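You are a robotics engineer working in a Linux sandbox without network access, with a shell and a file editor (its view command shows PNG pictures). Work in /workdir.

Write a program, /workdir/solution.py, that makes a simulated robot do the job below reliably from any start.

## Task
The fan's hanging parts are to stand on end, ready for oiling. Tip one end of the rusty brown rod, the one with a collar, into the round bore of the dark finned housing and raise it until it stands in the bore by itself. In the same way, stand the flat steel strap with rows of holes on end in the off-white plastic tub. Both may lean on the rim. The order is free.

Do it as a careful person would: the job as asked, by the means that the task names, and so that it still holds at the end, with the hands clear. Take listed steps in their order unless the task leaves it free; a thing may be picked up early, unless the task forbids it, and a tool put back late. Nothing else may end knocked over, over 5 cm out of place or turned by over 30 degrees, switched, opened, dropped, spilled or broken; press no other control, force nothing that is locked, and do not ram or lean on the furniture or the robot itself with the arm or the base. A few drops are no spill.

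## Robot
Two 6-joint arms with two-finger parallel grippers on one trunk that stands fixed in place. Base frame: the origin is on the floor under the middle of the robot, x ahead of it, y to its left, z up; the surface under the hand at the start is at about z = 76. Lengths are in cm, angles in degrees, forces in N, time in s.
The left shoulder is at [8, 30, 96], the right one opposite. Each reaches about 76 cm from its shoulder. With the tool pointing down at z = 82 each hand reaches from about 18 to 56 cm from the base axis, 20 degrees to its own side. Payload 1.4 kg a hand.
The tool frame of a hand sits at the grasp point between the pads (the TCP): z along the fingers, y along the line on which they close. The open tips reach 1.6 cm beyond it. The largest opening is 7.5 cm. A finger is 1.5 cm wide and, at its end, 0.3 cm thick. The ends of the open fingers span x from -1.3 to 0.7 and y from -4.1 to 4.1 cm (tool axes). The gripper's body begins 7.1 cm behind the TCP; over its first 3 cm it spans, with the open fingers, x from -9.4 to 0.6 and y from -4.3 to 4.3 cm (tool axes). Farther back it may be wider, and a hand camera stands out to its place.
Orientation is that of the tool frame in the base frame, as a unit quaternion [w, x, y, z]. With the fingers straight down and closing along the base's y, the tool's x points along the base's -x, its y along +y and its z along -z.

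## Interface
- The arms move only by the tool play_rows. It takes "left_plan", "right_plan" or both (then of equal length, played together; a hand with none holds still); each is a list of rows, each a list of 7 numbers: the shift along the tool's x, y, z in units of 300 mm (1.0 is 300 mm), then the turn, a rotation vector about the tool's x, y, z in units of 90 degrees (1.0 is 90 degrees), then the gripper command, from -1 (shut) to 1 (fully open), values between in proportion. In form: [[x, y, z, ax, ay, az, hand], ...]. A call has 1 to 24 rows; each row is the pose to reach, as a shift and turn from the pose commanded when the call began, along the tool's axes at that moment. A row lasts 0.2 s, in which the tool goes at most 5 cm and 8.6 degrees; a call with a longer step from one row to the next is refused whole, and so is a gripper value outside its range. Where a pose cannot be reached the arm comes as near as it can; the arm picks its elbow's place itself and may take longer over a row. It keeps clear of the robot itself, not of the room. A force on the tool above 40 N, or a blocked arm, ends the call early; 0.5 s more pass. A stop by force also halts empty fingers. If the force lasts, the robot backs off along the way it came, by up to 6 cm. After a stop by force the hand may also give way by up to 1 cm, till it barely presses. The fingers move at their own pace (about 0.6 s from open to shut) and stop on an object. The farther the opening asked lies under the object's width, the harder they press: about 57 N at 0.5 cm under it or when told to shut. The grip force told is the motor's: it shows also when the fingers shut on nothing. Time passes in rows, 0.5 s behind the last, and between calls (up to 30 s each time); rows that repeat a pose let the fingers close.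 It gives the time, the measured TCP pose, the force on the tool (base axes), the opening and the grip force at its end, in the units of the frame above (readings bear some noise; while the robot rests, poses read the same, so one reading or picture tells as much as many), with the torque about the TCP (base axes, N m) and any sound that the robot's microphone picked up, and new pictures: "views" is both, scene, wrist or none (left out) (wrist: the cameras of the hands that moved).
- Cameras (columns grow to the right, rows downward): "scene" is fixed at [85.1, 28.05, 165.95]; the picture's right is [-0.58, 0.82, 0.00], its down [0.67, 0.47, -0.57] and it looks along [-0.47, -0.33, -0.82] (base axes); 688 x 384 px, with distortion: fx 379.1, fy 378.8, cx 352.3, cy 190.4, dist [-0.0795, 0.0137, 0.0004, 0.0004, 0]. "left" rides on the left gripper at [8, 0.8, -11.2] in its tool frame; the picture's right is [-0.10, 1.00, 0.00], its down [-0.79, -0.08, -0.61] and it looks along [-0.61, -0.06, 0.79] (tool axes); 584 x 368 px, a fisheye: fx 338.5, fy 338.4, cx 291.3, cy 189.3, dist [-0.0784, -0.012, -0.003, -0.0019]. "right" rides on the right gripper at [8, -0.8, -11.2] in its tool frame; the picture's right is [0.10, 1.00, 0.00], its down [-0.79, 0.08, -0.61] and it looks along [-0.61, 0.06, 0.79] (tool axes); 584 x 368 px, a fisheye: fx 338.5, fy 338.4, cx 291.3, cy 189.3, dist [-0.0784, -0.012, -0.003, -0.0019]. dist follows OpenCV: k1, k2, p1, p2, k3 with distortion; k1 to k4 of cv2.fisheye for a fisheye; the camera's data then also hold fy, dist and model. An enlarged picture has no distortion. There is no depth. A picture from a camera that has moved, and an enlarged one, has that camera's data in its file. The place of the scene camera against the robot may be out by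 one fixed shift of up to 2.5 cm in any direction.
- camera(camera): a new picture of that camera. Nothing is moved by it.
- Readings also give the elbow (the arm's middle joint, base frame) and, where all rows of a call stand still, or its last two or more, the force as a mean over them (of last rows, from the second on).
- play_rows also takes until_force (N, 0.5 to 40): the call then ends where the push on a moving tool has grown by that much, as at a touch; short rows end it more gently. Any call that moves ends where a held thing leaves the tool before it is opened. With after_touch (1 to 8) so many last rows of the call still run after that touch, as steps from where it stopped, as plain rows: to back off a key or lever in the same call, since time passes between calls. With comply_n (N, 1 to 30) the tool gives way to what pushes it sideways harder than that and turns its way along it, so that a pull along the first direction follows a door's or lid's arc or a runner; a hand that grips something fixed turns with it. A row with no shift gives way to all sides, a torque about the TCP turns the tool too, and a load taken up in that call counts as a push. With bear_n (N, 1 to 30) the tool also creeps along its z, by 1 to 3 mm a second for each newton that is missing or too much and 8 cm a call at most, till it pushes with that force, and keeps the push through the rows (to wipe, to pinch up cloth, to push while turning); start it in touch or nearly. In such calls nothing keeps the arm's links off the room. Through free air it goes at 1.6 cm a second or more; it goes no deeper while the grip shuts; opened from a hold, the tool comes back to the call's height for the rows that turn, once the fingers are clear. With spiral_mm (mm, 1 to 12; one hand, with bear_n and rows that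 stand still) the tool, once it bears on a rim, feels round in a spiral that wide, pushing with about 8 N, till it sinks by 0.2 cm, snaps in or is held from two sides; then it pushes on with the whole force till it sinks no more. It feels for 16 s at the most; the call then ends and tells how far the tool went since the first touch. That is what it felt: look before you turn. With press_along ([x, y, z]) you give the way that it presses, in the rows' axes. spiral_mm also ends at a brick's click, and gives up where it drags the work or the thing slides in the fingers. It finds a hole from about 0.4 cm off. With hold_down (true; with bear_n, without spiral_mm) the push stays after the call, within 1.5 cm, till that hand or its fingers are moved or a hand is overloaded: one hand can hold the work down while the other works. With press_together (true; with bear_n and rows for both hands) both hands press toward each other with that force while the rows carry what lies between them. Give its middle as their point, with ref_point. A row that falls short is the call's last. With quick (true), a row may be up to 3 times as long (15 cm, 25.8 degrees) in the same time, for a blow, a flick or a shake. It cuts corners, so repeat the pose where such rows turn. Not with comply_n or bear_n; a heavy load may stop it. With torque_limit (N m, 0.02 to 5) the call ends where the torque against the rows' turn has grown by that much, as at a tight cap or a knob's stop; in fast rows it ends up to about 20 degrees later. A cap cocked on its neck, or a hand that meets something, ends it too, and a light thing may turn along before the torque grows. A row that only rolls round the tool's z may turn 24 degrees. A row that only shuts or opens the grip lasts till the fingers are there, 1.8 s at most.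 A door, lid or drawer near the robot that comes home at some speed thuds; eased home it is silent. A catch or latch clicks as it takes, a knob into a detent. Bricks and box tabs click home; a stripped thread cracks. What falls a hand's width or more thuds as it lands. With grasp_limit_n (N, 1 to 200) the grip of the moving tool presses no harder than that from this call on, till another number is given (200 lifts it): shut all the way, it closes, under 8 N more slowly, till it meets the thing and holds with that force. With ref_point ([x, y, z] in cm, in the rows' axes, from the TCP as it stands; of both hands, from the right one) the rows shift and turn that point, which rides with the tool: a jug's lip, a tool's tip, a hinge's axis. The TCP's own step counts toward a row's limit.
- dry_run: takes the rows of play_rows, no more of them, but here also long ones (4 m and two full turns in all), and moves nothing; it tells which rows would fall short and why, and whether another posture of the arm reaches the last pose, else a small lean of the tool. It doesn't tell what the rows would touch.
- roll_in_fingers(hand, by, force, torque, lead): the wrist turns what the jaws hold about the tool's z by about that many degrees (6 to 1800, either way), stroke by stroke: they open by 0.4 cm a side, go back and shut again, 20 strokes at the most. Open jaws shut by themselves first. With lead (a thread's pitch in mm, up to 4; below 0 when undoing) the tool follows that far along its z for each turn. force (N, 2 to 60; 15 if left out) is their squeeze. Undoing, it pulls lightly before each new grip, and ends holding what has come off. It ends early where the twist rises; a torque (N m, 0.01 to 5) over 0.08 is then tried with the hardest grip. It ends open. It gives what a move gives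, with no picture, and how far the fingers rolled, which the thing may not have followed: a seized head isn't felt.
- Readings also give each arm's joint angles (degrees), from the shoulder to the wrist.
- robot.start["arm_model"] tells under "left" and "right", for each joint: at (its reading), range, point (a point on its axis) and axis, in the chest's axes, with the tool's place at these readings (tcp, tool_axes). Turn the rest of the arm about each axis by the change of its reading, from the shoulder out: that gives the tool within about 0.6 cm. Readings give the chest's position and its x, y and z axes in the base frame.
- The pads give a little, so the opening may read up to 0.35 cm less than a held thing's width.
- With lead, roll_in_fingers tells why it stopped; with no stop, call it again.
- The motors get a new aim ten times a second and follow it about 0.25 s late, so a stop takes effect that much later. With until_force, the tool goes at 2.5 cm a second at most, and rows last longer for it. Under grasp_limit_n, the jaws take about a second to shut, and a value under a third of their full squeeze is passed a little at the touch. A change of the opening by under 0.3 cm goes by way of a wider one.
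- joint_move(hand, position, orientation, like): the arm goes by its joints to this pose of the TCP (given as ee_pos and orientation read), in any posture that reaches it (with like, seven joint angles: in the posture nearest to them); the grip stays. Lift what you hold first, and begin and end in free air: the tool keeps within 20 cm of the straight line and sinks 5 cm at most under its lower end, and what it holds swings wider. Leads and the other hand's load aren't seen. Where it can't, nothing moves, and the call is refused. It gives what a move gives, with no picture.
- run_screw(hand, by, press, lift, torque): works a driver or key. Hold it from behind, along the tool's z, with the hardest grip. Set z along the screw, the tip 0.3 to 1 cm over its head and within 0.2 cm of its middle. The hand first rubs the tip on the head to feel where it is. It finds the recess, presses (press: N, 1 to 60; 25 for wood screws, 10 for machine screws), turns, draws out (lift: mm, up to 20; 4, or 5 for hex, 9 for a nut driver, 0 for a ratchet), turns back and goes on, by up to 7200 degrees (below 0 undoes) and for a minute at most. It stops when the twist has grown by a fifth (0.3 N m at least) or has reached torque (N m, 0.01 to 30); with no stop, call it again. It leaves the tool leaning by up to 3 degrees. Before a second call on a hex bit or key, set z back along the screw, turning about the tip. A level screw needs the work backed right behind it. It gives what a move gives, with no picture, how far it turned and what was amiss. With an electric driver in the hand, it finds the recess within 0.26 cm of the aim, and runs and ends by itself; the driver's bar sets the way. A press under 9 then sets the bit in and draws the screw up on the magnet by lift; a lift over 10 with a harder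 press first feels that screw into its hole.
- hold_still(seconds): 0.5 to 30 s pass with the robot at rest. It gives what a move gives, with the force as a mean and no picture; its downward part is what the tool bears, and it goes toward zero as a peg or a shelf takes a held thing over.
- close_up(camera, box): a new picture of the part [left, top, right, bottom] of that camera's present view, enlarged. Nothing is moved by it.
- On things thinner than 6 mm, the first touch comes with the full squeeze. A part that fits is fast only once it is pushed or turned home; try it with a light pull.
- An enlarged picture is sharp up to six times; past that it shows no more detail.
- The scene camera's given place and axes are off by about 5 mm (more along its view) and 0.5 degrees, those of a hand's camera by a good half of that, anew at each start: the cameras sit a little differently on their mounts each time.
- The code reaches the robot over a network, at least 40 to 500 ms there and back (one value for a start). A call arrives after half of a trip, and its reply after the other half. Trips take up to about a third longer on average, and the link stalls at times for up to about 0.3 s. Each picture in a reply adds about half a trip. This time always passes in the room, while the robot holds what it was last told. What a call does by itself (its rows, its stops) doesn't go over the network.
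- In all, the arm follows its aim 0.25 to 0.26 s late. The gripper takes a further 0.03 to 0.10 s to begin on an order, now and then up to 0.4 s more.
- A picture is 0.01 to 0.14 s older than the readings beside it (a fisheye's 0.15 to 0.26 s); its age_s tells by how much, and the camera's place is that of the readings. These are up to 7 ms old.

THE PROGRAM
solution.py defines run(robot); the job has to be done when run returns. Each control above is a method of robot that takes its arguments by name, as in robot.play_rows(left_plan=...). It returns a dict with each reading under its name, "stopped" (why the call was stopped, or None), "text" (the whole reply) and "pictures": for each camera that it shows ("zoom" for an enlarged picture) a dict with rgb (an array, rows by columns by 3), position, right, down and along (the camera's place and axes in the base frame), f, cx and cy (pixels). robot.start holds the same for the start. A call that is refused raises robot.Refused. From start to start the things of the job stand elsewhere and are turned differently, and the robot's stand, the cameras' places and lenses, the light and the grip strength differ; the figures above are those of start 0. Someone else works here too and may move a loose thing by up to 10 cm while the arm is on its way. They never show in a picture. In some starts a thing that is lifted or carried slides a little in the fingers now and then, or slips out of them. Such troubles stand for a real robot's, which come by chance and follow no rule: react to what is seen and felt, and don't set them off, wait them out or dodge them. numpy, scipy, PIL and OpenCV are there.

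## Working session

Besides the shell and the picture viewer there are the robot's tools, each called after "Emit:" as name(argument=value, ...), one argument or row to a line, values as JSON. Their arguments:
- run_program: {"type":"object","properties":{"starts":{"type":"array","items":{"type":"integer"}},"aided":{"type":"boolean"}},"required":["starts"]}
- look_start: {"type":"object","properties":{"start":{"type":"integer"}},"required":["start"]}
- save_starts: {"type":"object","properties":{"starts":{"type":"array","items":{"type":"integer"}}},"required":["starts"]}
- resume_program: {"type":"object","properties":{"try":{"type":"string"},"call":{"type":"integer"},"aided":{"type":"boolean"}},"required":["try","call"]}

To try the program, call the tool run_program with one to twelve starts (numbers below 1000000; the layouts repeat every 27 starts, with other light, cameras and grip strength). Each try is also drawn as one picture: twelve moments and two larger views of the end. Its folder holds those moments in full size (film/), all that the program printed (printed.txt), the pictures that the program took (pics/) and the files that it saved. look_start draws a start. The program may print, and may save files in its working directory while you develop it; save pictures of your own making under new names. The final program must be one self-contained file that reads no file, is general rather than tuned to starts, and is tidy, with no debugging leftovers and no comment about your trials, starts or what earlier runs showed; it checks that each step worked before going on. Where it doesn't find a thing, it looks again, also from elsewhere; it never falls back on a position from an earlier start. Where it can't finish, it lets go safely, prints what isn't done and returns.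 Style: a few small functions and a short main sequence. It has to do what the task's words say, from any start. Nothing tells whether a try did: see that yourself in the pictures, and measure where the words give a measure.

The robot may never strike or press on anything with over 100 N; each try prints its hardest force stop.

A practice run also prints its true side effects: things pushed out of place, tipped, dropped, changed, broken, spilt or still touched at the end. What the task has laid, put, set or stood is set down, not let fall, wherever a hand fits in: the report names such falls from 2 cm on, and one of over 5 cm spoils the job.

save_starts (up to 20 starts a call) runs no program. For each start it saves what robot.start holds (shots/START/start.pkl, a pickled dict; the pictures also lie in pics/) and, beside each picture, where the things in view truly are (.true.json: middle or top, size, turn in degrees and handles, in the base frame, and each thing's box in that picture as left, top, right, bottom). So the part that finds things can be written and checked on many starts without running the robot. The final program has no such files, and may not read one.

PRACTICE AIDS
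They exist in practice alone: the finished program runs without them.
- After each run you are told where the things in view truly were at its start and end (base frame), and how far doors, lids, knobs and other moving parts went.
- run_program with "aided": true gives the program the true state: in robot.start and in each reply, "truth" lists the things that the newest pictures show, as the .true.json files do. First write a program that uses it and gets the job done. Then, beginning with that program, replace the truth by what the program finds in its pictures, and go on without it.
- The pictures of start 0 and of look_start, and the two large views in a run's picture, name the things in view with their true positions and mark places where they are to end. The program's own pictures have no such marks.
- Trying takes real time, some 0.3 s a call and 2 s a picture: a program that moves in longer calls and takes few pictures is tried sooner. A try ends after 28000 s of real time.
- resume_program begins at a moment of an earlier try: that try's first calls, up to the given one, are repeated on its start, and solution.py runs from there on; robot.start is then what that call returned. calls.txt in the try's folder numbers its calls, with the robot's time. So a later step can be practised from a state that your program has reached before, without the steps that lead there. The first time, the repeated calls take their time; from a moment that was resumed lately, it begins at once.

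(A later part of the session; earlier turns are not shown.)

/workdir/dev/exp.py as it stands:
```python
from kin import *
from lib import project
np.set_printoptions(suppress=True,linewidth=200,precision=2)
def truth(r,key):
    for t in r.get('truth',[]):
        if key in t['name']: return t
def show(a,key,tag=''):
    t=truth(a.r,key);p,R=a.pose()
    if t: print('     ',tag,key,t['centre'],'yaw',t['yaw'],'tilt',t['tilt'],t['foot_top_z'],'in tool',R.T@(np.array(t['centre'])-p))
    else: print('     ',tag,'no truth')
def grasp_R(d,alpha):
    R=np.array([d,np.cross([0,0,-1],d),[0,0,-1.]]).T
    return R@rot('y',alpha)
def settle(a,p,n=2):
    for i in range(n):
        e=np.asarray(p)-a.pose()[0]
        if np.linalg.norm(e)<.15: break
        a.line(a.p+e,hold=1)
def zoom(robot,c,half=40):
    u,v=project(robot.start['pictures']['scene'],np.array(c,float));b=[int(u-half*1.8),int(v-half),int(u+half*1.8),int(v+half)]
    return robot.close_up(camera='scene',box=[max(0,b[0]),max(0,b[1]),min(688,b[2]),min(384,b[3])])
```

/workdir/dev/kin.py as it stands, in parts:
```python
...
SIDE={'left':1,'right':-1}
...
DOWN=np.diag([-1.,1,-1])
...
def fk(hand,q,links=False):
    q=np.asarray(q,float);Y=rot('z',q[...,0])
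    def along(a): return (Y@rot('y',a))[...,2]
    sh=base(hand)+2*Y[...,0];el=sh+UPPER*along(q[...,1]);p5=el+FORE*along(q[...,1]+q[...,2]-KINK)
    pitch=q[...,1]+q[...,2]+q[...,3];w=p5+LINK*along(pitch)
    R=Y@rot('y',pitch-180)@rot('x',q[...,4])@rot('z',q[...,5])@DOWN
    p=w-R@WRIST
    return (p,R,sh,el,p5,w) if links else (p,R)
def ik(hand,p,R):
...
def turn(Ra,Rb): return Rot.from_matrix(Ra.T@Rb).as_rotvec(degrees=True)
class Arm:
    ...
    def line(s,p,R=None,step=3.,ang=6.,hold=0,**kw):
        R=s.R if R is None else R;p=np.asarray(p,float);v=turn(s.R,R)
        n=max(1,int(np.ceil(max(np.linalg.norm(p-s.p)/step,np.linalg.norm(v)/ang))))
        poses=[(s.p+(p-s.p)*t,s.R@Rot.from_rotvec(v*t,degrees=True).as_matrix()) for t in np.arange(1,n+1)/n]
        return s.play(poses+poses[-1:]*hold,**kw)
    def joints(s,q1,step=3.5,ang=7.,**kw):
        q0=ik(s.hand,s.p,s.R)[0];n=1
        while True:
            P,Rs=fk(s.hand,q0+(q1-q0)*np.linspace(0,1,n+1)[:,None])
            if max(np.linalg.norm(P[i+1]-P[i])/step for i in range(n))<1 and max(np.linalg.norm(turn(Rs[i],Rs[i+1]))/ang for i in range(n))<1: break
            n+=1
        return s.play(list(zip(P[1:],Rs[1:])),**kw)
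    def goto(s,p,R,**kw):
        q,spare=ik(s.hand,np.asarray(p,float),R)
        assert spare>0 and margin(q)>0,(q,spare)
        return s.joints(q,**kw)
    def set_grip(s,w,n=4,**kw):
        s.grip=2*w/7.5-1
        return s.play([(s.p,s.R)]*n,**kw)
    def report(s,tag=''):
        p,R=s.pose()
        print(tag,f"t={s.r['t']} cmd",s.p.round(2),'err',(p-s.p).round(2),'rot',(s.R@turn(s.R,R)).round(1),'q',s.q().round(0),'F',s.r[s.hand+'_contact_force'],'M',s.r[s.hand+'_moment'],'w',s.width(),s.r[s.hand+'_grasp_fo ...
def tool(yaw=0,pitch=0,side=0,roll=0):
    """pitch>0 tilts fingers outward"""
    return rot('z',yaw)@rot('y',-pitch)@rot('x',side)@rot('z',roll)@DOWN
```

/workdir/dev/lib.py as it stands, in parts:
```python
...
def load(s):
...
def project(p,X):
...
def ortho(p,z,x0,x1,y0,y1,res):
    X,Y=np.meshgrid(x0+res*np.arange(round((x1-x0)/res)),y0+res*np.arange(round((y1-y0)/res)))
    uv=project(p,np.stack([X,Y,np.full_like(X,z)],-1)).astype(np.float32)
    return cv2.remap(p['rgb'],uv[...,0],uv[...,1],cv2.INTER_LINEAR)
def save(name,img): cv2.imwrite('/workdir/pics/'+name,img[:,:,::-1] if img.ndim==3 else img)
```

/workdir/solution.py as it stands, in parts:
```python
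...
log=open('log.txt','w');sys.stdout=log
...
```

```bash
cd /workdir
cd dev && cat > m5.py <<'E'
from lib import *
out=[]
for z in [86,88,89.5,91]:
    A=[]
    for s in range(40):
        d,T=load(s);A.append(ortho(d['pictures']['scene'],z,-25,25,-55,55,.15))
    m=np.median(A,0).astype(np.uint8);m=(255*(m/255)**.6).astype(np.uint8)
    for x in [-20,-10,0,10,20]: cv2.line(m,(int((x+25)/.15),0),(int((x+25)/.15),900),(0,255,0))
    for y in range(-50,51,10): cv2.line(m,(0,int((y+55)/.15)),(900,int((y+55)/.15)),(0,255,0))
    out.append(m)
# front face
A=[]
for s in range(40):
    d,T=load(s);p=d['pictures']['scene']
    if p['position'][0]<60: continue
    Z,Y=np.meshgrid(np.arange(100,70,-.15),-55+.15*np.arange(733));uv=project(p,np.stack([0*Y+12,Y,Z],-1)).astype(np.float32)
    A.append(cv2.remap(p['rgb'],uv[...,0],uv[...,1],1))
m=np.median(A,0).astype(np.uint8);m=(255*(m/255)**.5).astype(np.uint8)
for z in [95,90,85,80,75]: cv2.line(m,(int((100-z)/.15),0),(int((100-z)/.15),900),(0,255,0))
save('m5.png',np.hstack(out+[m]))
E
python3 m5.py
```

```text
(no output)
```

View /workdir/pics/m5.png

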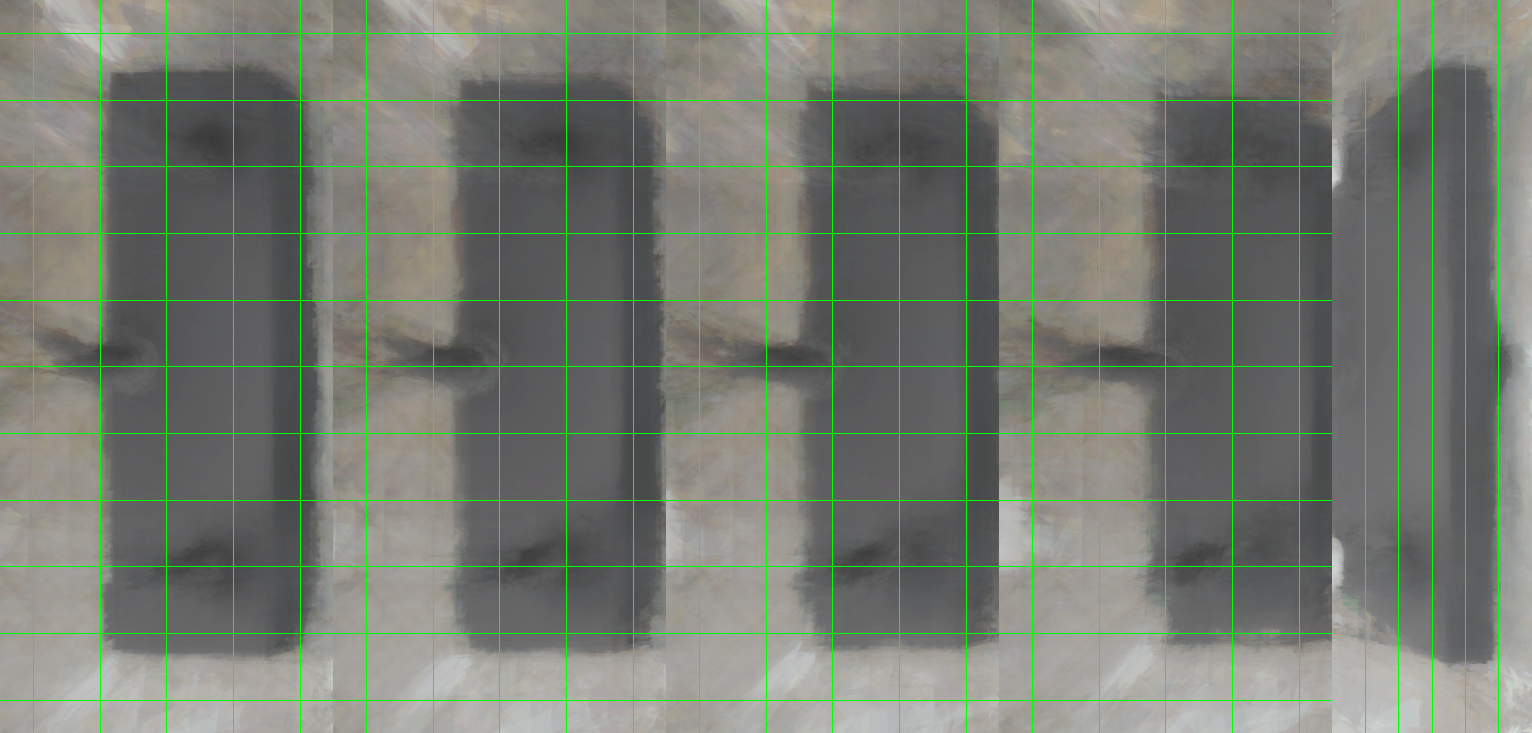

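```bash
cd /workdir && cat > solution.py <<'E'
import sys,pickle,re; sys.path.insert(0,'/workdir/dev')
from exp import *
log=open('log.txt','w');sys.stdout=log
def run(robot):
    a=Arm(robot,'left');a.line(a.p+[0,0,7])
    def probe(tag,poses):
        rows=[[*map(float,a.R.T@(np.array(p)-a.p)/30),*map(float,turn(a.R,R)/90),a.grip] for p,R in poses]
        t=robot.dry_run(left_plan=rows)['text'];print(tag,t[:170])
    a.goto([28,0,93],DOWN);a.set_grip(0)
    for x in [12,14,15,16,17,18,19]:
        probe(f'down x={x}',[([x,0,93],DOWN),([x,0,77.6],DOWN)])
    for z in [77.6,80,84,86,88]:
        probe(f'in z={z}',[([28,0,z],DOWN),([8,0,z],DOWN)])
    R=tool(-90)
    for z in [77.6,84]:
        probe(f'in side z={z}',[([30,0,z],R),([8,0,z],R)])
    a.set_grip(7.5)
    for z in [77.6,84]:
        probe(f'in side open z={z}',[([30,0,z],R),([8,0,z],R)])
    for y in [18,22,26,30,36,42,48]:
        probe(f'in y={y}',[([35,y,93],DOWN),([35,y,77.6],DOWN),([10,y,77.6],DOWN)])
    a.goto([30,40,95],DOWN);R=tool(90);a.goto([10,62,95],R)
    probe('end',[([10,62,77.6],R),([10,40,77.6],R)])
    a.set_grip(7.5);a.joints(np.array([0,-35,130,35,0,0.]));a.report('park');robot.camera(camera='scene')
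    log.flush()
E
cd dev; cat > m5.py <<'E'
from lib import *
for z in [83,84,85,86,87]:
    A=[]
    for s in range(40):
        d,T=load(s);A.append(ortho(d['pictures']['scene'],z,-25,25,-55,55,.15).mean(2))
    m=np.median(A,0);px=m[450:500].mean(0);py=m[:,150:230].mean(1)
    g=np.gradient(px);gy=np.gradient(py)
    print(z,'back',-25+.15*g[:160].argmin(),g[:160].min().round(1),'front',-25+.15*(240+g[240:290].argmin()),g[240:290].min().round(1),'y',-55+.15*gy[:150].argmin(),gy[:150].min().round(1),-55+.15*(600+gy[600:].argmax()),gy[600:].max().round(1))
E
python3 m5.py
```

```text
83 back -12.4 -6.0 front 12.799999999999997 -3.1 y -45.85 -4.5 44.75 11.1
84 back -11.05 -4.6 front 13.549999999999997 -2.8 y -45.25 -4.1 44.45 11.5
85 back -10.450000000000001 -4.8 front 14.600000000000001 -2.7 y -45.85 -5.2 44.3 8.0
86 back -9.4 -5.4 front 15.949999999999996 -3.1 y -44.65 -5.7 42.95 9.2
87 back -8.650000000000002 -3.9 front 16.85 -2.5 y -44.05 -6.6 43.099999999999994 10.1
```

Emit:
run_program(
  starts=[25],
)

```text
start 25: the program ran to its end; ended at 21 s after 33 calls; force stops 0; side effects: none; picture: runs/008_start25/film.png
truly, at the start (base frame, cm): short rusty down-rod middle [31.4, -9.6, 77.5], turned -83.0 degrees; bore of the finned housing top [77.0, 11.5, 75.9], turned 90.0 degrees; slotted strap middle [49.4, 27.8, 76.2], turned 36.0 degrees; plastic tub middle [44.8, -22.4, 80.3], turned 153.0 degrees; grey fan top cover middle [50.8, 52.2, 83.3], turned 130.0 degrees; grey fan stator middle [50.8, 52.2, 85.3], turned 130.0 degrees; rewound fan stator middle [60.0, -45.0, 83.7], turned 160.0 degrees; grey fan bottom cover middle [50.8, 52.2, 79.4], turned 130.0 degrees; rewound fan bottom cover middle [60.0, -45.0, 77.8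], turned 160.0 degrees; oil can middle [45.5, -59.0, 85.3], turned 110.0 degrees; combination pliers handle middle [62.0, 45.7, 76.7], turned to 0.0 degrees (shut 0.0, open 32.0); combination pliers middle [60.1, 46.4, 76.7], turned -144.0 degrees; notebook middle [54.0, 55.9, 76.8], turned 50.0 degrees; thin screwdriver middle [67.1, 27.6, 76.6], turned -143.0 degrees; hexagonal pot middle [69.3, 36.5, 78.0], turned 96.0 degrees; parts tray middle [50.0, 0.0, 77.2], turned 90.0 degrees
truly, at the end (base frame, cm): short rusty down-rod middle [31.4, -9.6, 77.5], turned -83.0 degrees; bore of the finned housing top [77.0, 11.5, 75.9], turned 90.0 degrees; slotted strap middle [49.4, 27.8, 76.2], turned 36.0 degrees; plastic tub middle [44.8, -22.4, 80.3], turned 153.0 degrees; rewound fan stator middle [60.0, -45.0, 83.7], turned 160.0 degrees; rewound fan bottom cover middle [60.0, -45.0, 77.8], turned 160.0 degrees; oil can middle [45.5, -59.0, 85.3], turned 110.0 degrees; parts tray middle [50.0, 0.0, 77.2], turned 90.0 degrees; grey fan top cover middle [50.8, 52.2, 83.3], turned 130.0 degrees; grey fan stator middle [50.8, 52.2, 85.3], turned 130.0 degrees; grey fan bottom cover middle [50.8, 52.2, 79.4], turned 130.0 degrees; leather wallet middle [72.8, -11.2, 77.4], turned 76.0 degrees; burnt fan stator middle [81.0, -27.0, 83.7], turned 110.0 degrees; burnt fan bottom cover middle [81.0, -27.0, 77.8], turned 110.0 degrees; combination pliers middle [60.1, 46.4, 76.7], turned -144.0 degrees; combination pliers handle middle [62.0, 45.7, 76.7], turned to 0.0 degrees (shut 0.0, open 32.0)
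truly, parts that move: combination pliers handle turns from 0 (shut) to 32 (open) degrees: 0 at the start, 0 to 0 on the way, 0 at the end; tare key slides from 0 (shut) to 2 (open) mm: -0 at the start, -0 to -0 on the way, -0 at the end
```

```bash
cd /workdir && sed 's/left hand would fall short//' $(ls -d runs/* | tail -1)/log.txt
```

```text
down x=12 : row 2 (row 2: the arm would meet the robot's body; short by 10.1 cm and 0.0 degrees; no clear posture reaches the last pose from here)
down x=14 : row 2 (row 2: the arm would meet the robot's body; short by 10.1 cm and 0.0 degrees; no clear posture reaches the last pose from here)
down x=15 : row 2 (row 2: the arm would meet the robot's body; short by 10.1 cm and 0.0 degrees; no clear posture reaches the last pose from here)
down x=16 : row 2 (row 2: the arm would meet the robot's body; short by 10.1 cm and 0.0 degrees; no clear posture reaches the last pose from here)
down x=17 : row 2 (row 2: the arm would meet the robot's body; short by 10.0 cm and 0.0 degrees; no clear posture reaches the last pose from here; it does
down x=18 every row is in reach
down x=19 every row is in reach
in z=77.6 : row 2 (row 2: the arm would meet the robot's body; short by 9.2 cm and 0.0 degrees; no clear posture reaches the last pose from here)
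in z=80 : row 2 (row 2: the arm would meet the robot's body; short by 9.1 cm and 0.0 degrees; no clear posture reaches the last pose from here)
in z=84 : row 2 (row 2: the arm would meet the robot's body; short by 9.1 cm and 0.0 degrees; no clear posture reaches the last pose from here)
in z=86 : row 2 (row 2: the arm would meet the robot's body; short by 9.1 cm and 0.0 degrees; no clear posture reaches the last pose from here)
in z=88 : row 2 (row 2: the arm would meet the robot's body; short by 0.7 cm and 0.0 degrees; no clear posture reaches the last pose from here; it does 
in side z=77.6 : row 2 (row 2: the arm would meet the robot's body; short by 12.7 cm and 0.0 degrees; no clear posture reaches the last pose from here)
in side z=84 : row 2 (row 2: the arm would meet the robot's body; short by 9.3 cm and 0.0 degrees; no clear posture reaches the last pose from here)
in side open z=77.6 : row 2 (row 2: the arm would meet the robot's body; short by 14.8 cm and 0.0 degrees; no clear posture reaches the last pose from here)
in side open z=84 : row 2 (row 2: the arm would meet the robot's body; short by 13.3 cm and 0.0 degrees; no clear posture reaches the last pose from here)
in y=18 : row 3 (row 3: the arm would meet the robot's body; short by 7.1 cm and 0.0 degrees; no clear posture reaches the last pose from here)
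in y=22 : row 3 (row 3: the arm would meet the robot's body; short by 8.6 cm and 0.0 degrees; no clear posture reaches the last pose from here)
in y=26 : row 3 (row 3: the arm would meet the robot's body; short by 9.6 cm and 0.0 degrees; no clear posture reaches the last pose from here)
in y=30 : row 3 (row 3: the arm would meet the robot's body; short by 10.4 cm and 0.0 degrees; no clear posture reaches the last pose from here)
in y=36 : row 3 (row 3: the arm would meet the robot's body; short by 8.7 cm and 0.0 degrees; no clear posture reaches the last pose from here)
in y=42 : row 3 (row 3: the arm would meet the robot's body; short by 7.3 cm and 0.0 degrees; no clear posture reaches the last pose from here)
in y=48 : row 3 (row 3: the arm would meet the robot's body; short by 7.2 cm and 0.0 degrees; no clear posture reaches the last pose from here; it does 
end : row 2 (row 2: the arm would meet the robot's body; short by 7.6 cm and 0.0 degrees; no clear posture reaches the last pose from here)
park t=20.4 cmd [ 33.37  30.   102.67] err [0.   0.03 0.15] rot [-0.2  0.2 -0.1] q [  0. -35. 129.  36.  -1.  -0.] F [1.7, 2.1, 0.1] M [-0.01, -0.01, -0.11] w 7.48 0.1 
```

```bash
cd /workdir
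cat > solution.py <<'E'
import sys,pickle,re; sys.path.insert(0,'/workdir/dev')
from exp import *
def both(robot,A,Q,grip,**kw):
    q0={h:ik(h,a.p,a.R)[0] for h,a in A.items()};n=int(max(np.abs(Q[h]-q0[h]).max() for h in A)/4)+2
    paths={h:list(zip(*fk(h,q0[h]+(Q[h]-q0[h])*np.minimum(1,np.arange(1,n+3)/n)[:,None]))) for h in A}
    for i in range(0,n+2,24):
        plan={h+'_plan':[[*map(float,a.R.T@(p-a.p)/30),*map(float,turn(a.R,R)/90),grip] for p,R in paths[h][i:i+24]] for h,a in A.items()}
        r=robot.play_rows(**plan,**(kw if i+24>=n+2 else {}))
        for h,a in A.items(): a.p,a.R=paths[h][i:i+24][-1];a.r=r
    return r
def run(robot):
    A={h:Arm(robot,h) for h in SIDE};D={'tiles':[],'views':[],'start':robot.start}
    for h,a in A.items(): a.line(a.p+[0,0,9])
    q=ik('left',np.array([36,30,104.]),tool(0,15))[0]
    for yaw in [50,0,-50]:
        D['views'].append(both(robot,A,{h:q+[yaw,0,0,0,0,0] for h in A},-.9,views='wrist'))
    D['scene']=both(robot,A,{h:np.array([0,-35,130,35,0,0.]) for h in A},-.9,views='scene')
    for i in range(3):
        for j in range(3):
            r=robot.close_up(camera='scene',box=[i*224,j*125,i*224+240,j*125+134]);D['tiles'].append(r['pictures']['zoom'])
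    pickle.dump(D,open('data.pkl','wb'))
E
```

```text
(no output)
```

Emit:
run_program(
  starts=[1,3,7,8,16,18,20,22,24,26],
)

```text
start 1: the program ran to its end; ended at 20 s after 15 calls; force stops 0; side effects: none; picture: runs/009_start1/film.png
truly, at the start (base frame, cm): short rusty down-rod middle [20.3, -13.1, 77.5], turned -167.0 degrees; bore of the finned housing top [59.0, -49.9, 75.9], turned 45.0 degrees; slotted strap middle [45.8, -16.7, 76.2], turned 128.0 degrees; plastic tub middle [18.0, -56.6, 80.3], turned 41.0 degrees; parts tray middle [31.8, -38.9, 77.2], turned 45.0 degrees; slot insulating paper middle [45.1, -53.9, 76.0]; thin screwdriver middle [63.4, -31.5, 76.6], turned 172.0 degrees; finned motor housing middle [60.6, -51.4, 82.7], turned 45.0 degrees; hexagonal pot middle [71.3, -26.7, 78.0], turned 51.0 degrees; leather wallet middle [40.0, -63.0, 77.4], turned 31.0 degrees; combination pliers handle middle [72.6, -15.0, 76.7], turned to 0.0 degrees (shut 0.0, open 32.0); combination pliers middle [71.7, -13.2, 76.7], turned 171.0 degrees; grey fan top cover middle [69.3, -2.5, 83.3], turned 85.0 degrees; grey fan stator middle [69.3, -2.5, 85.3], turned 85.0 degrees; grey fan bottom cover middle [69.3, -2.5, 79.4], turned 85.0 degrees; short screwdriver middle [76.1, -19.3, 77.0], turned -173.0 degrees
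truly, at the end (base frame, cm): short rusty down-rod middle [20.3, -13.1, 77.5], turned -167.0 degrees; slotted strap middle [45.8, -16.7, 76.2], turned 128.0 degrees; plastic tub middle [18.0, -56.6, 80.3], turned 41.0 degrees; parts tray middle [31.8, -38.9, 77.2], turned 45.0 degrees; slot insulating paper middle [45.1, -53.9, 76.0]; finned motor housing middle [60.6, -51.4, 82.7], turned 45.0 degrees; leather wallet middle [40.0, -63.0, 77.4], turned 31.0 degrees; thin screwdriver middle [63.4, -31.5, 76.6], turned 172.0 degrees
truly, parts that move: combination pliers handle turns from 0 (shut) to 32 (open) degrees: 0 at the start, 0 to 0 on the way, 0 at the end

start 3: the program ran to its end; ended at 19 s after 15 calls; force stops 0; side effects: none; picture: runs/009_start3/film.png
truly, at the start (base frame, cm): short rusty down-rod middle [35.2, 11.1, 77.5], turned -36.0 degrees; bore of the finned housing top [49.9, 59.0, 75.9], turned 135.0 degrees; slotted strap middle [15.1, 49.1, 76.2], turned 117.0 degrees; plastic tub middle [51.6, 18.1, 80.3], turned -134.0 degrees; parts tray middle [38.9, 31.8, 77.2], turned 135.0 degrees; slot insulating paper middle [53.9, 45.1, 76.0]; leather wallet middle [63.0, 40.0, 77.4], turned 121.0 degrees; finned motor housing middle [51.4, 60.6, 82.7], turned 135.0 degrees; thin screwdriver middle [31.5, 63.4, 76.6], turned -98.0 degrees; oil can middle [77.5, -13.1, 85.3], turned 155.0 degrees; burnt fan stator middle [79.9, 34.6, 83.7], turned 155.0 degrees; burnt fan bottom cover middle [79.9, 34.6, 77.8], turned 155.0 degrees; hexagonal pot middle [26.7, 71.3, 78.0], turned 141.0 degrees
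truly, at the end (base frame, cm): short rusty down-rod middle [35.2, 11.1, 77.5], turned -36.0 degrees; slotted strap middle [15.1, 49.1, 76.2], turned 117.0 degrees; plastic tub middle [51.6, 18.1, 80.3], turned -134.0 degrees; parts tray middle [38.9, 31.8, 77.2], turned 135.0 degrees; slot insulating paper middle [53.9, 45.1, 76.0]; finned motor housing middle [51.4, 60.6, 82.7], turned 135.0 degrees; leather wallet middle [63.0, 40.0, 77.4], turned 121.0 degrees
truly, parts that move: combination pliers handle turns from 0 (shut) to 32 (open) degrees: 0 at the start, 0 to 0 on the way, 0 at the end

start 7: the program ran to its end; ended at 20 s after 15 calls; force stops 0; side effects: none; picture: runs/009_start7/film.png
truly, at the start (base frame, cm): short rusty down-rod middle [32.3, -9.7, 77.5], turned 85.0 degrees; bore of the finned housing top [52.0, -64.0, 75.9], turned 45.0 degrees; slotted strap middle [41.0, -45.5, 76.2], turned -116.0 degrees; plastic tub middle [6.0, -62.7, 80.3], turned 107.0 degrees; grey fan top cover middle [62.2, -16.7, 83.3], turned 85.0 degrees; grey fan stator middle [62.2, -16.7, 85.3], turned 85.0 degrees; grey fan bottom cover middle [62.2, -16.7, 79.4], turned 85.0 degrees; thin screwdriver middle [56.4, -45.6, 76.6], turned 172.0 degrees; combination pliers handle middle [65.5, -29.1, 76.7], turned to 0.0 degrees (shut 0.0, open 32.0); combination pliers middle [64.7, -27.4, 76.7], turned 171.0 degrees; hexagonal pot middle [64.2, -40.9, 78.0], turned 51.0 degrees; parts tray middle [24.7, -53.0, 77.2], turned 45.0 degrees; notebook middle [67.1, -16.3, 76.8], turned 5.0 degrees; short screwdriver middle [69.0, -33.4, 77.0], turned -173.0 degrees; finned motor housing middle [53.5, -65.5, 82.7], turned 45.0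 degrees; pin punch middle [74.9, -25.4, 76.4], turned 178.0 degrees
truly, at the end (base frame, cm): short rusty down-rod middle [32.3, -9.7, 77.5], turned 85.0 degrees; bore of the finned housing top [52.0, -64.0, 75.9], turned 45.0 degrees; slotted strap middle [41.0, -45.5, 76.2], turned -116.0 degrees; plastic tub middle [6.0, -62.7, 80.3], turned 107.0 degrees; parts tray middle [24.7, -53.0, 77.2], turned 45.0 degrees; grey fan top cover middle [62.2, -16.7, 83.3], turned 85.0 degrees; grey fan stator middle [62.2, -16.7, 85.3], turned 85.0 degrees; grey fan bottom cover middle [62.2, -16.7, 79.4], turned 85.0 degrees; thin screwdriver middle [56.4, -45.6, 76.6], turned 172.0 degrees; hexagonal pot middle [64.2, -40.9, 78.0], turned 51.0 degrees; combination pliers handle middle [65.5, -29.1, 76.7], turned to 0.0 degrees (shut 0.0, open 32.0); combination pliers middle [64.7, -27.4, 76.7], turned 171.0 degrees; finned motor housing middle [53.5, -65.5, 82.7], turned 45.0 degrees
truly, parts that move: combination pliers handle turns from 0 (shut) to 32 (open) degrees: 0 at the start, 0 to 0 on the way, 0 at the end

start 8: the program ran to its end; ended at 19 s after 15 calls; force stops 0; side effects: none; picture: runs/009_start8/film.png
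truly, at the start (base frame, cm): short rusty down-rod middle [55.2, -20.5, 77.4], turned -101.0 degrees; bore of the finned housing top [78.1, 30.8, 75.9], turned 135.0 degrees; slotted strap middle [44.8, 15.5, 76.2], turned 162.0 degrees; plastic tub middle [80.3, -10.0, 80.3], turned 130.0 degrees; grey fan top cover middle [30.8, 41.0, 83.3], turned 175.0 degrees; grey fan stator middle [30.8, 41.0, 85.3], turned 175.0 degrees; grey fan bottom cover middle [30.8, 41.0, 79.4], turned 175.0 degrees; combination pliers middle [41.5, 43.4, 76.7], turned -99.0 degrees; combination pliers handle middle [43.3, 44.3, 76.7], turned to 0.0 degrees (shut 0.0, open 32.0); notebook middle [30.5, 45.9, 76.8], turned 95.0 degrees; hexagonal pot middle [55.0, 43.0, 78.0], turned 141.0 degrees; short screwdriver middle [47.6, 47.8, 77.0], turned -83.0 degrees; thin screwdriver middle [59.7, 35.1, 76.6], turned -98.0 degrees; pin punch middle [39.6, 53.7, 76.4], turned -92.0 degrees; old capacitor middle [34.5, 61.4, 77.0], turned 107.0 degrees; steel scale pan middle [25.7, 60.5, 81.6], turned 135.0 degrees
truly, at the end (base frame, cm): short rusty down-rod middle [55.2, -20.5, 77.4], turned -101.0 degrees; bore of the finned housing top [78.1, 30.8, 75.9], turned 135.0 degrees; slotted strap middle [44.8, 15.5, 76.2], turned 162.0 degrees; plastic tub middle [80.3, -10.0, 80.3], turned 130.0 degrees; grey fan top cover middle [30.8, 41.0, 83.3], turned 175.0 degrees; grey fan stator middle [30.8, 41.0, 85.3], turned 175.0 degrees; grey fan bottom cover middle [30.8, 41.0, 79.4], turned 175.0 degrees; notebook middle [30.5, 45.9, 76.8], turned 95.0 degrees; combination pliers middle [41.5, 43.4, 76.7], turned -99.0 degrees; combination pliers handle middle [43.3, 44.3, 76.7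], turned to 0.0 degrees (shut 0.0, open 32.0); hexagonal pot middle [55.0, 43.0, 78.0], turned 141.0 degrees; short screwdriver middle [47.6, 47.8, 77.0], turned -83.0 degrees; pin punch middle [39.6, 53.7, 76.4], turned -92.0 degrees; thin screwdriver middle [59.7, 35.1, 76.6], turned -98.0 degrees; steel scale pan middle [25.7, 60.5, 81.6], turned 135.0 degrees; wire scale middle [19.0, 57.9, 77.7], turned 115.0 degrees
truly, parts that move: combination pliers handle turns from 0 (shut) to 32 (open) degrees: 0 at the start, 0 to 0 on the way, 0 at the end; winder crank turns from 0 (shut) to 360 (open) degrees: 0 at the start, 0 to 0 on the way, 0 at the end; tare key slides from 0 (shut) to 2 (open) mm: -0 at the start, -0 to -0 on the way, -0 at the end

start 16: the program ran to its end; ended at 19 s after 15 calls; force stops 0; side effects: none; picture: runs/009_start16/film.png
truly, at the start (base frame, cm): short rusty down-rod middle [28.0, 16.2, 77.4], turned -82.0 degrees; bore of the finned housing top [64.0, 59.0, 75.9], turned 135.0 degrees; slotted strap middle [25.9, 51.1, 76.2], turned 105.0 degrees; plastic tub middle [69.1, 21.3, 80.3], turned 137.0 degrees; parts tray middle [53.0, 31.8, 77.2], turned 135.0 degrees; slot insulating paper middle [68.0, 45.1, 76.0]; thin screwdriver middle [45.6, 63.4, 76.6], turned -98.0 degrees; finned motor housing middle [65.5, 60.6, 82.7], turned 135.0 degrees; leather wallet middle [77.1, 40.0, 77.4], turned 121.0 degrees; hexagonal pot middle [40.9, 71.3, 78.0], turned 141.0 degrees
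truly, at the end (base frame, cm): short rusty down-rod middle [28.0, 16.2, 77.4], turned -82.0 degrees; bore of the finned housing top [64.0, 59.0, 75.9], turned 135.0 degrees; slotted strap middle [25.9, 51.1, 76.2], turned 105.0 degrees; plastic tub middle [69.1, 21.3, 80.3], turned 137.0 degrees; parts tray middle [53.0, 31.8, 77.2], turned 135.0 degrees
truly, parts that move: combination pliers handle turns from 0 (shut) to 32 (open) degrees: 0 at the start, 0 to 0 on the way, 0 at the end

start 18: the program ran to its end; ended at 20 s after 15 calls; force stops 0; side effects: none; picture: runs/009_start18/film.png
truly, at the start (base frame, cm): short rusty down-rod middle [17.4, 14.3, 77.4], turned -90.0 degrees; bore of the finned housing top [53.4, 55.5, 75.9], turned 135.0 degrees; slotted strap middle [17.9, 49.0, 76.2], turned -121.0 degrees; plastic tub middle [52.7, 6.0, 80.3], turned 158.0 degrees; parts tray middle [42.4, 28.3, 77.2], turned 135.0 degrees; slot insulating paper middle [57.4, 41.6, 76.0]; leather wallet middle [66.5, 36.4, 77.4], turned 121.0 degrees; finned motor housing middle [54.9, 57.0, 82.7], turned 135.0 degrees; thin screwdriver middle [35.0, 59.9, 76.6], turned -98.0 degrees; hexagonal pot middle [30.3, 67.7, 78.0], turned 141.0 degrees; oil can middle [81.0, -16.6, 85.3], turned 155.0 degrees; burnt fan stator middle [83.4, 31.1, 83.7], turned 155.0 degrees
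truly, at the end (base frame, cm): short rusty down-rod middle [17.4, 14.3, 77.4], turned -90.0 degrees; bore of the finned housing top [53.4, 55.5, 75.9], turned 135.0 degrees; slotted strap middle [17.9, 49.0, 76.2], turned -121.0 degrees; plastic tub middle [52.7, 6.0, 80.3], turned 158.0 degrees; parts tray middle [42.4, 28.3, 77.2], turned 135.0 degrees; slot insulating paper middle [57.4, 41.6, 76.0]; finned motor housing middle [54.9, 57.0, 82.7], turned 135.0 degrees; thin screwdriver middle [35.0, 59.9, 76.6], turned -98.0 degrees; leather wallet middle [66.5, 36.4, 77.4], turned 121.0 degrees
truly, parts that move: combination pliers handle turns from 0 (shut) to 32 (open) degrees: 0 at the start, 0 to 0 on the way, 0 at the end

start 20: the program ran to its end; ended at 21 s after 15 calls; force stops 0; side effects: none; picture: runs/009_start20/film.png
truly, at the start (base frame, cm): short rusty down-rod middle [16.7, -18.8, 77.4], turned 152.0 degrees; bore of the finned housing top [62.6, -46.3, 75.9], turned 45.0 degrees; slotted strap middle [57.1, -11.9, 76.2], turned -108.0 degrees; plastic tub middle [26.6, -55.4, 80.3], turned -146.0 degrees; parts tray middle [35.4, -35.4, 77.2], turned 45.0 degrees; slot insulating paper middle [48.6, -50.3, 76.0]; finned motor housing middle [64.1, -47.9, 82.7], turned 45.0 degrees; leather wallet middle [43.5, -59.4, 77.4], turned 31.0 degrees; thin screwdriver middle [67.0, -27.9, 76.6], turned 172.0 degrees; hexagonal pot middle [74.8, -23.2, 78.0], turned 51.0 degrees; combination pliers handle middle [76.2, -11.5, 76.7], turned to 0.0 degrees (shut 0.0, open 32.0); combination pliers middle [75.3, -9.7, 76.7], turned 171.0 degrees; grey fan top cover middle [72.8, 1.0, 83.3], turned 85.0 degrees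; grey fan stator middle [72.8, 1.0, 85.3], turned 85.0 degrees
truly, at the end (base frame, cm): short rusty down-rod middle [16.7, -18.8, 77.4], turned 152.0 degrees; slotted strap middle [57.1, -11.9, 76.2], turned -108.0 degrees; plastic tub middle [26.6, -55.4, 80.3], turned -146.0 degrees; parts tray middle [35.4, -35.4, 77.2], turned 45.0 degrees; slot insulating paper middle [48.6, -50.3, 76.0]; leather wallet middle [43.5, -59.4, 77.4], turned 31.0 degrees; finned motor housing middle [64.1, -47.9, 82.7], turned 45.0 degrees; thin screwdriver middle [67.0, -27.9, 76.6], turned 172.0 degrees
truly, parts that move: combination pliers handle turns from 0 (shut) to 32 (open) degrees: 0 at the start, 0 to 0 on the way, 0 at the end

start 22: the program ran to its end; ended at 23 s after 15 calls; force stops 0; side effects: none; picture: runs/009_start22/film.png
truly, at the start (base frame, cm): short rusty down-rod middle [28.7, 6.2, 77.5], turned -59.0 degrees; bore of the finned housing top [49.9, 59.0, 75.9], turned 135.0 degrees; slotted strap middle [25.2, 41.4, 76.2], turned 139.0 degrees; plastic tub middle [49.6, 12.7, 80.3], turned 123.0 degrees; parts tray middle [38.9, 31.8, 77.2], turned 135.0 degrees; slot insulating paper middle [53.9, 45.1, 76.0]; leather wallet middle [63.0, 40.0, 77.4], turned 121.0 degrees; finned motor housing middle [51.4, 60.6, 82.7], turned 135.0 degrees; thin screwdriver middle [31.5, 63.4, 76.6], turned -98.0 degrees; oil can middle [77.5, -13.1, 85.3], turned 155.0 degrees; burnt fan stator middle [79.9, 34.6, 83.7], turned 155.0 degrees; burnt fan bottom cover middle [79.9, 34.6, 77.8], turned 155.0 degrees; hexagonal pot middle [26.7, 71.3, 78.0], turned 141.0 degrees
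truly, at the end (base frame, cm): short rusty down-rod middle [28.7, 6.2, 77.5], turned -59.0 degrees; slotted strap middle [25.2, 41.4, 76.2], turned 139.0 degrees; plastic tub middle [49.6, 12.7, 80.3], turned 123.0 degrees; parts tray middle [38.9, 31.8, 77.2], turned 135.0 degrees; slot insulating paper middle [53.9, 45.1, 76.0]; finned motor housing middle [51.4, 60.6, 82.7], turned 135.0 degrees; leather wallet middle [63.0, 40.0, 77.4], turned 121.0 degrees; thin screwdriver middle [31.5, 63.4, 76.6], turned -98.0 degrees
truly, parts that move: combination pliers handle turns from 0 (shut) to 32 (open) degrees: 0 at the start, 0 to 0 on the way, 0 at the end

start 24: the program ran to its end; ended at 24 s after 15 calls; force stops 0; side effects: none; picture: runs/009_start24/film.png
truly, at the start (base frame, cm): short rusty down-rod middle [45.1, -6.9, 77.5], turned -101.0 degrees; bore of the finned housing top [78.1, 30.8, 75.9], turned 135.0 degrees; slotted strap middle [55.4, 12.7, 76.2], turned 136.0 degrees; plastic tub middle [80.5, -14.1, 80.3], turned -25.0 degrees; grey fan top cover middle [30.8, 41.0, 83.3], turned 175.0 degrees; grey fan stator middle [30.8, 41.0, 85.3], turned 175.0 degrees; grey fan bottom cover middle [30.8, 41.0, 79.4], turned 175.0 degrees; combination pliers middle [41.5, 43.4, 76.7], turned -99.0 degrees; combination pliers handle middle [43.3, 44.3, 76.7], turned to 0.0 degrees (shut 0.0, open 32.0); notebook middle [30.5, 45.9, 76.8], turned 95.0 degrees; hexagonal pot middle [55.0, 43.0, 78.0], turned 141.0 degrees; short screwdriver middle [47.6, 47.8, 77.0], turned -83.0 degrees; thin screwdriver middle [59.7, 35.1, 76.6], turned -98.0 degrees; pin punch middle [39.6, 53.7, 76.4], turned -92.0 degrees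; old capacitor middle [34.5, 61.4, 77.0], turned 107.0 degrees; steel scale pan middle [25.7, 60.5, 81.6], turned 135.0 degrees
truly, at the end (base frame, cm): short rusty down-rod middle [45.1, -6.9, 77.5], turned -101.0 degrees; bore of the finned housing top [78.1, 30.8, 75.9], turned 135.0 degrees; slotted strap middle [55.4, 12.7, 76.2], turned 136.0 degrees; plastic tub middle [80.5, -14.1, 80.3], turned -25.0 degrees; grey fan top cover middle [30.8, 41.0, 83.3], turned 175.0 degrees; grey fan stator middle [30.8, 41.0, 85.3], turned 175.0 degrees; grey fan bottom cover middle [30.8, 41.0, 79.4], turned 175.0 degrees; notebook middle [30.5, 45.9, 76.8], turned 95.0 degrees; combination pliers middle [41.5, 43.4, 76.7], turned -99.0 degrees; combination pliers handle middle [43.3, 44.3, 76.7], turned to 0.0 degrees (shut 0.0, open 32.0); short screwdriver middle [47.6, 47.8, 77.0], turned -83.0 degrees; hexagonal pot middle [55.0, 43.0, 78.0], turned 141.0 degrees; pin punch middle [39.6, 53.7, 76.4], turned -92.0 degrees; steel scale pan middle [25.7, 60.5, 81.6], turned 135.0 degrees; thin screwdriver middle [59.7, 35.1, 76.6], turned -98.0 degrees; wire scale middle [19.0, 57.9, 77.7], turned 115.0 degrees
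truly, parts that move: combination pliers handle turns from 0 (shut) to 32 (open) degrees: 0 at the start, 0 to 0 on the way, 0 at the end; winder crank turns from 0 (shut) to 360 (open) degrees: 0 at the start, 0 to 0 on the way, 0 at the end; turn counter turns from 0 (shut) to 360 (open) degrees: 0 at the start, 0 to 0 on the way, 0 at the end

start 26: the program ran to its end; ended at 22 s after 15 calls; force stops 0; side effects: none; picture: runs/009_start26/film.png
truly, at the start (base frame, cm): short rusty down-rod middle [25.4, -13.3, 77.5], turned 53.0 degrees; slotted strap middle [41.6, -16.3, 76.2], turned 131.0 degrees; plastic tub middle [15.3, -62.4, 80.3], turned 57.0 degrees; parts tray middle [28.3, -42.4, 77.2], turned 45.0 degrees; thin screwdriver middle [59.9, -35.0, 76.6], turned 172.0 degrees; finned motor housing middle [57.0, -54.9, 82.7], turned 45.0 degrees; slot insulating paper middle [41.6, -57.4, 76.0]; hexagonal pot middle [67.7, -30.3, 78.0], turned 51.0 degrees; combination pliers handle middle [69.1, -18.5, 76.7], turned to 0.0 degrees (shut 0.0, open 32.0); combination pliers middle [68.2, -16.8, 76.7], turned 171.0 degrees; grey fan top cover middle [65.8, -6.1, 83.3], turned 85.0 degrees; grey fan stator middle [65.8, -6.1, 85.3], turned 85.0 degrees; grey fan bottom cover middle [65.8, -6.1, 79.4], turned 85.0 degrees; leather wallet middle [36.4, -66.5, 77.4], turned 31.0 degrees; short screwdriver middle [72.5, -22.8, 77.0], turned -173.0 degrees; notebook middle [70.6, -5.7, 76.8], turned 5.0 degrees
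truly, at the end (base frame, cm): short rusty down-rod middle [25.4, -13.3, 77.5], turned 53.0 degrees; bore of the finned housing top [55.5, -53.4, 75.9], turned 45.0 degrees; slotted strap middle [41.6, -16.3, 76.2], turned 131.0 degrees; plastic tub middle [15.3, -62.4, 80.3], turned 57.0 degrees; parts tray middle [28.3, -42.4, 77.2], turned 45.0 degrees; slot insulating paper middle [41.6, -57.4, 76.0]; finned motor housing middle [57.0, -54.9, 82.7], turned 45.0 degrees; thin screwdriver middle [59.9, -35.0, 76.6], turned 172.0 degrees; hexagonal pot middle [67.7, -30.3, 78.0], turned 51.0 degrees; leather wallet middle [36.4, -66.5, 77.4], turned 31.0 degrees
truly, parts that move: combination pliers handle turns from 0 (shut) to 32 (open) degrees: 0 at the start, 0 to 0 on the way, 0 at the end
```

```bash
cd /workdir/dev && cat > m6.py <<'E'
from lib import *
rows=[]
for s in [22,8,20]:
    D=pickle.load(open(f'../runs/009_start{s}/data.pkl','rb'))
    ims=[D['scene']['pictures']['scene']['rgb']]+[r['pictures'][h]['rgb'] for h in['left','right'] for r in D['views']]
    ims=[cv2.resize(i,(380,240),interpolation=cv2.INTER_AREA) for i in ims];ims.insert(4,ims[0]*0)
    rows+=[np.hstack(ims[:4]),np.hstack(ims[4:])]
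save('m6.png',np.vstack(rows))
E
python3 m6.py
```

```text
(no output)
```

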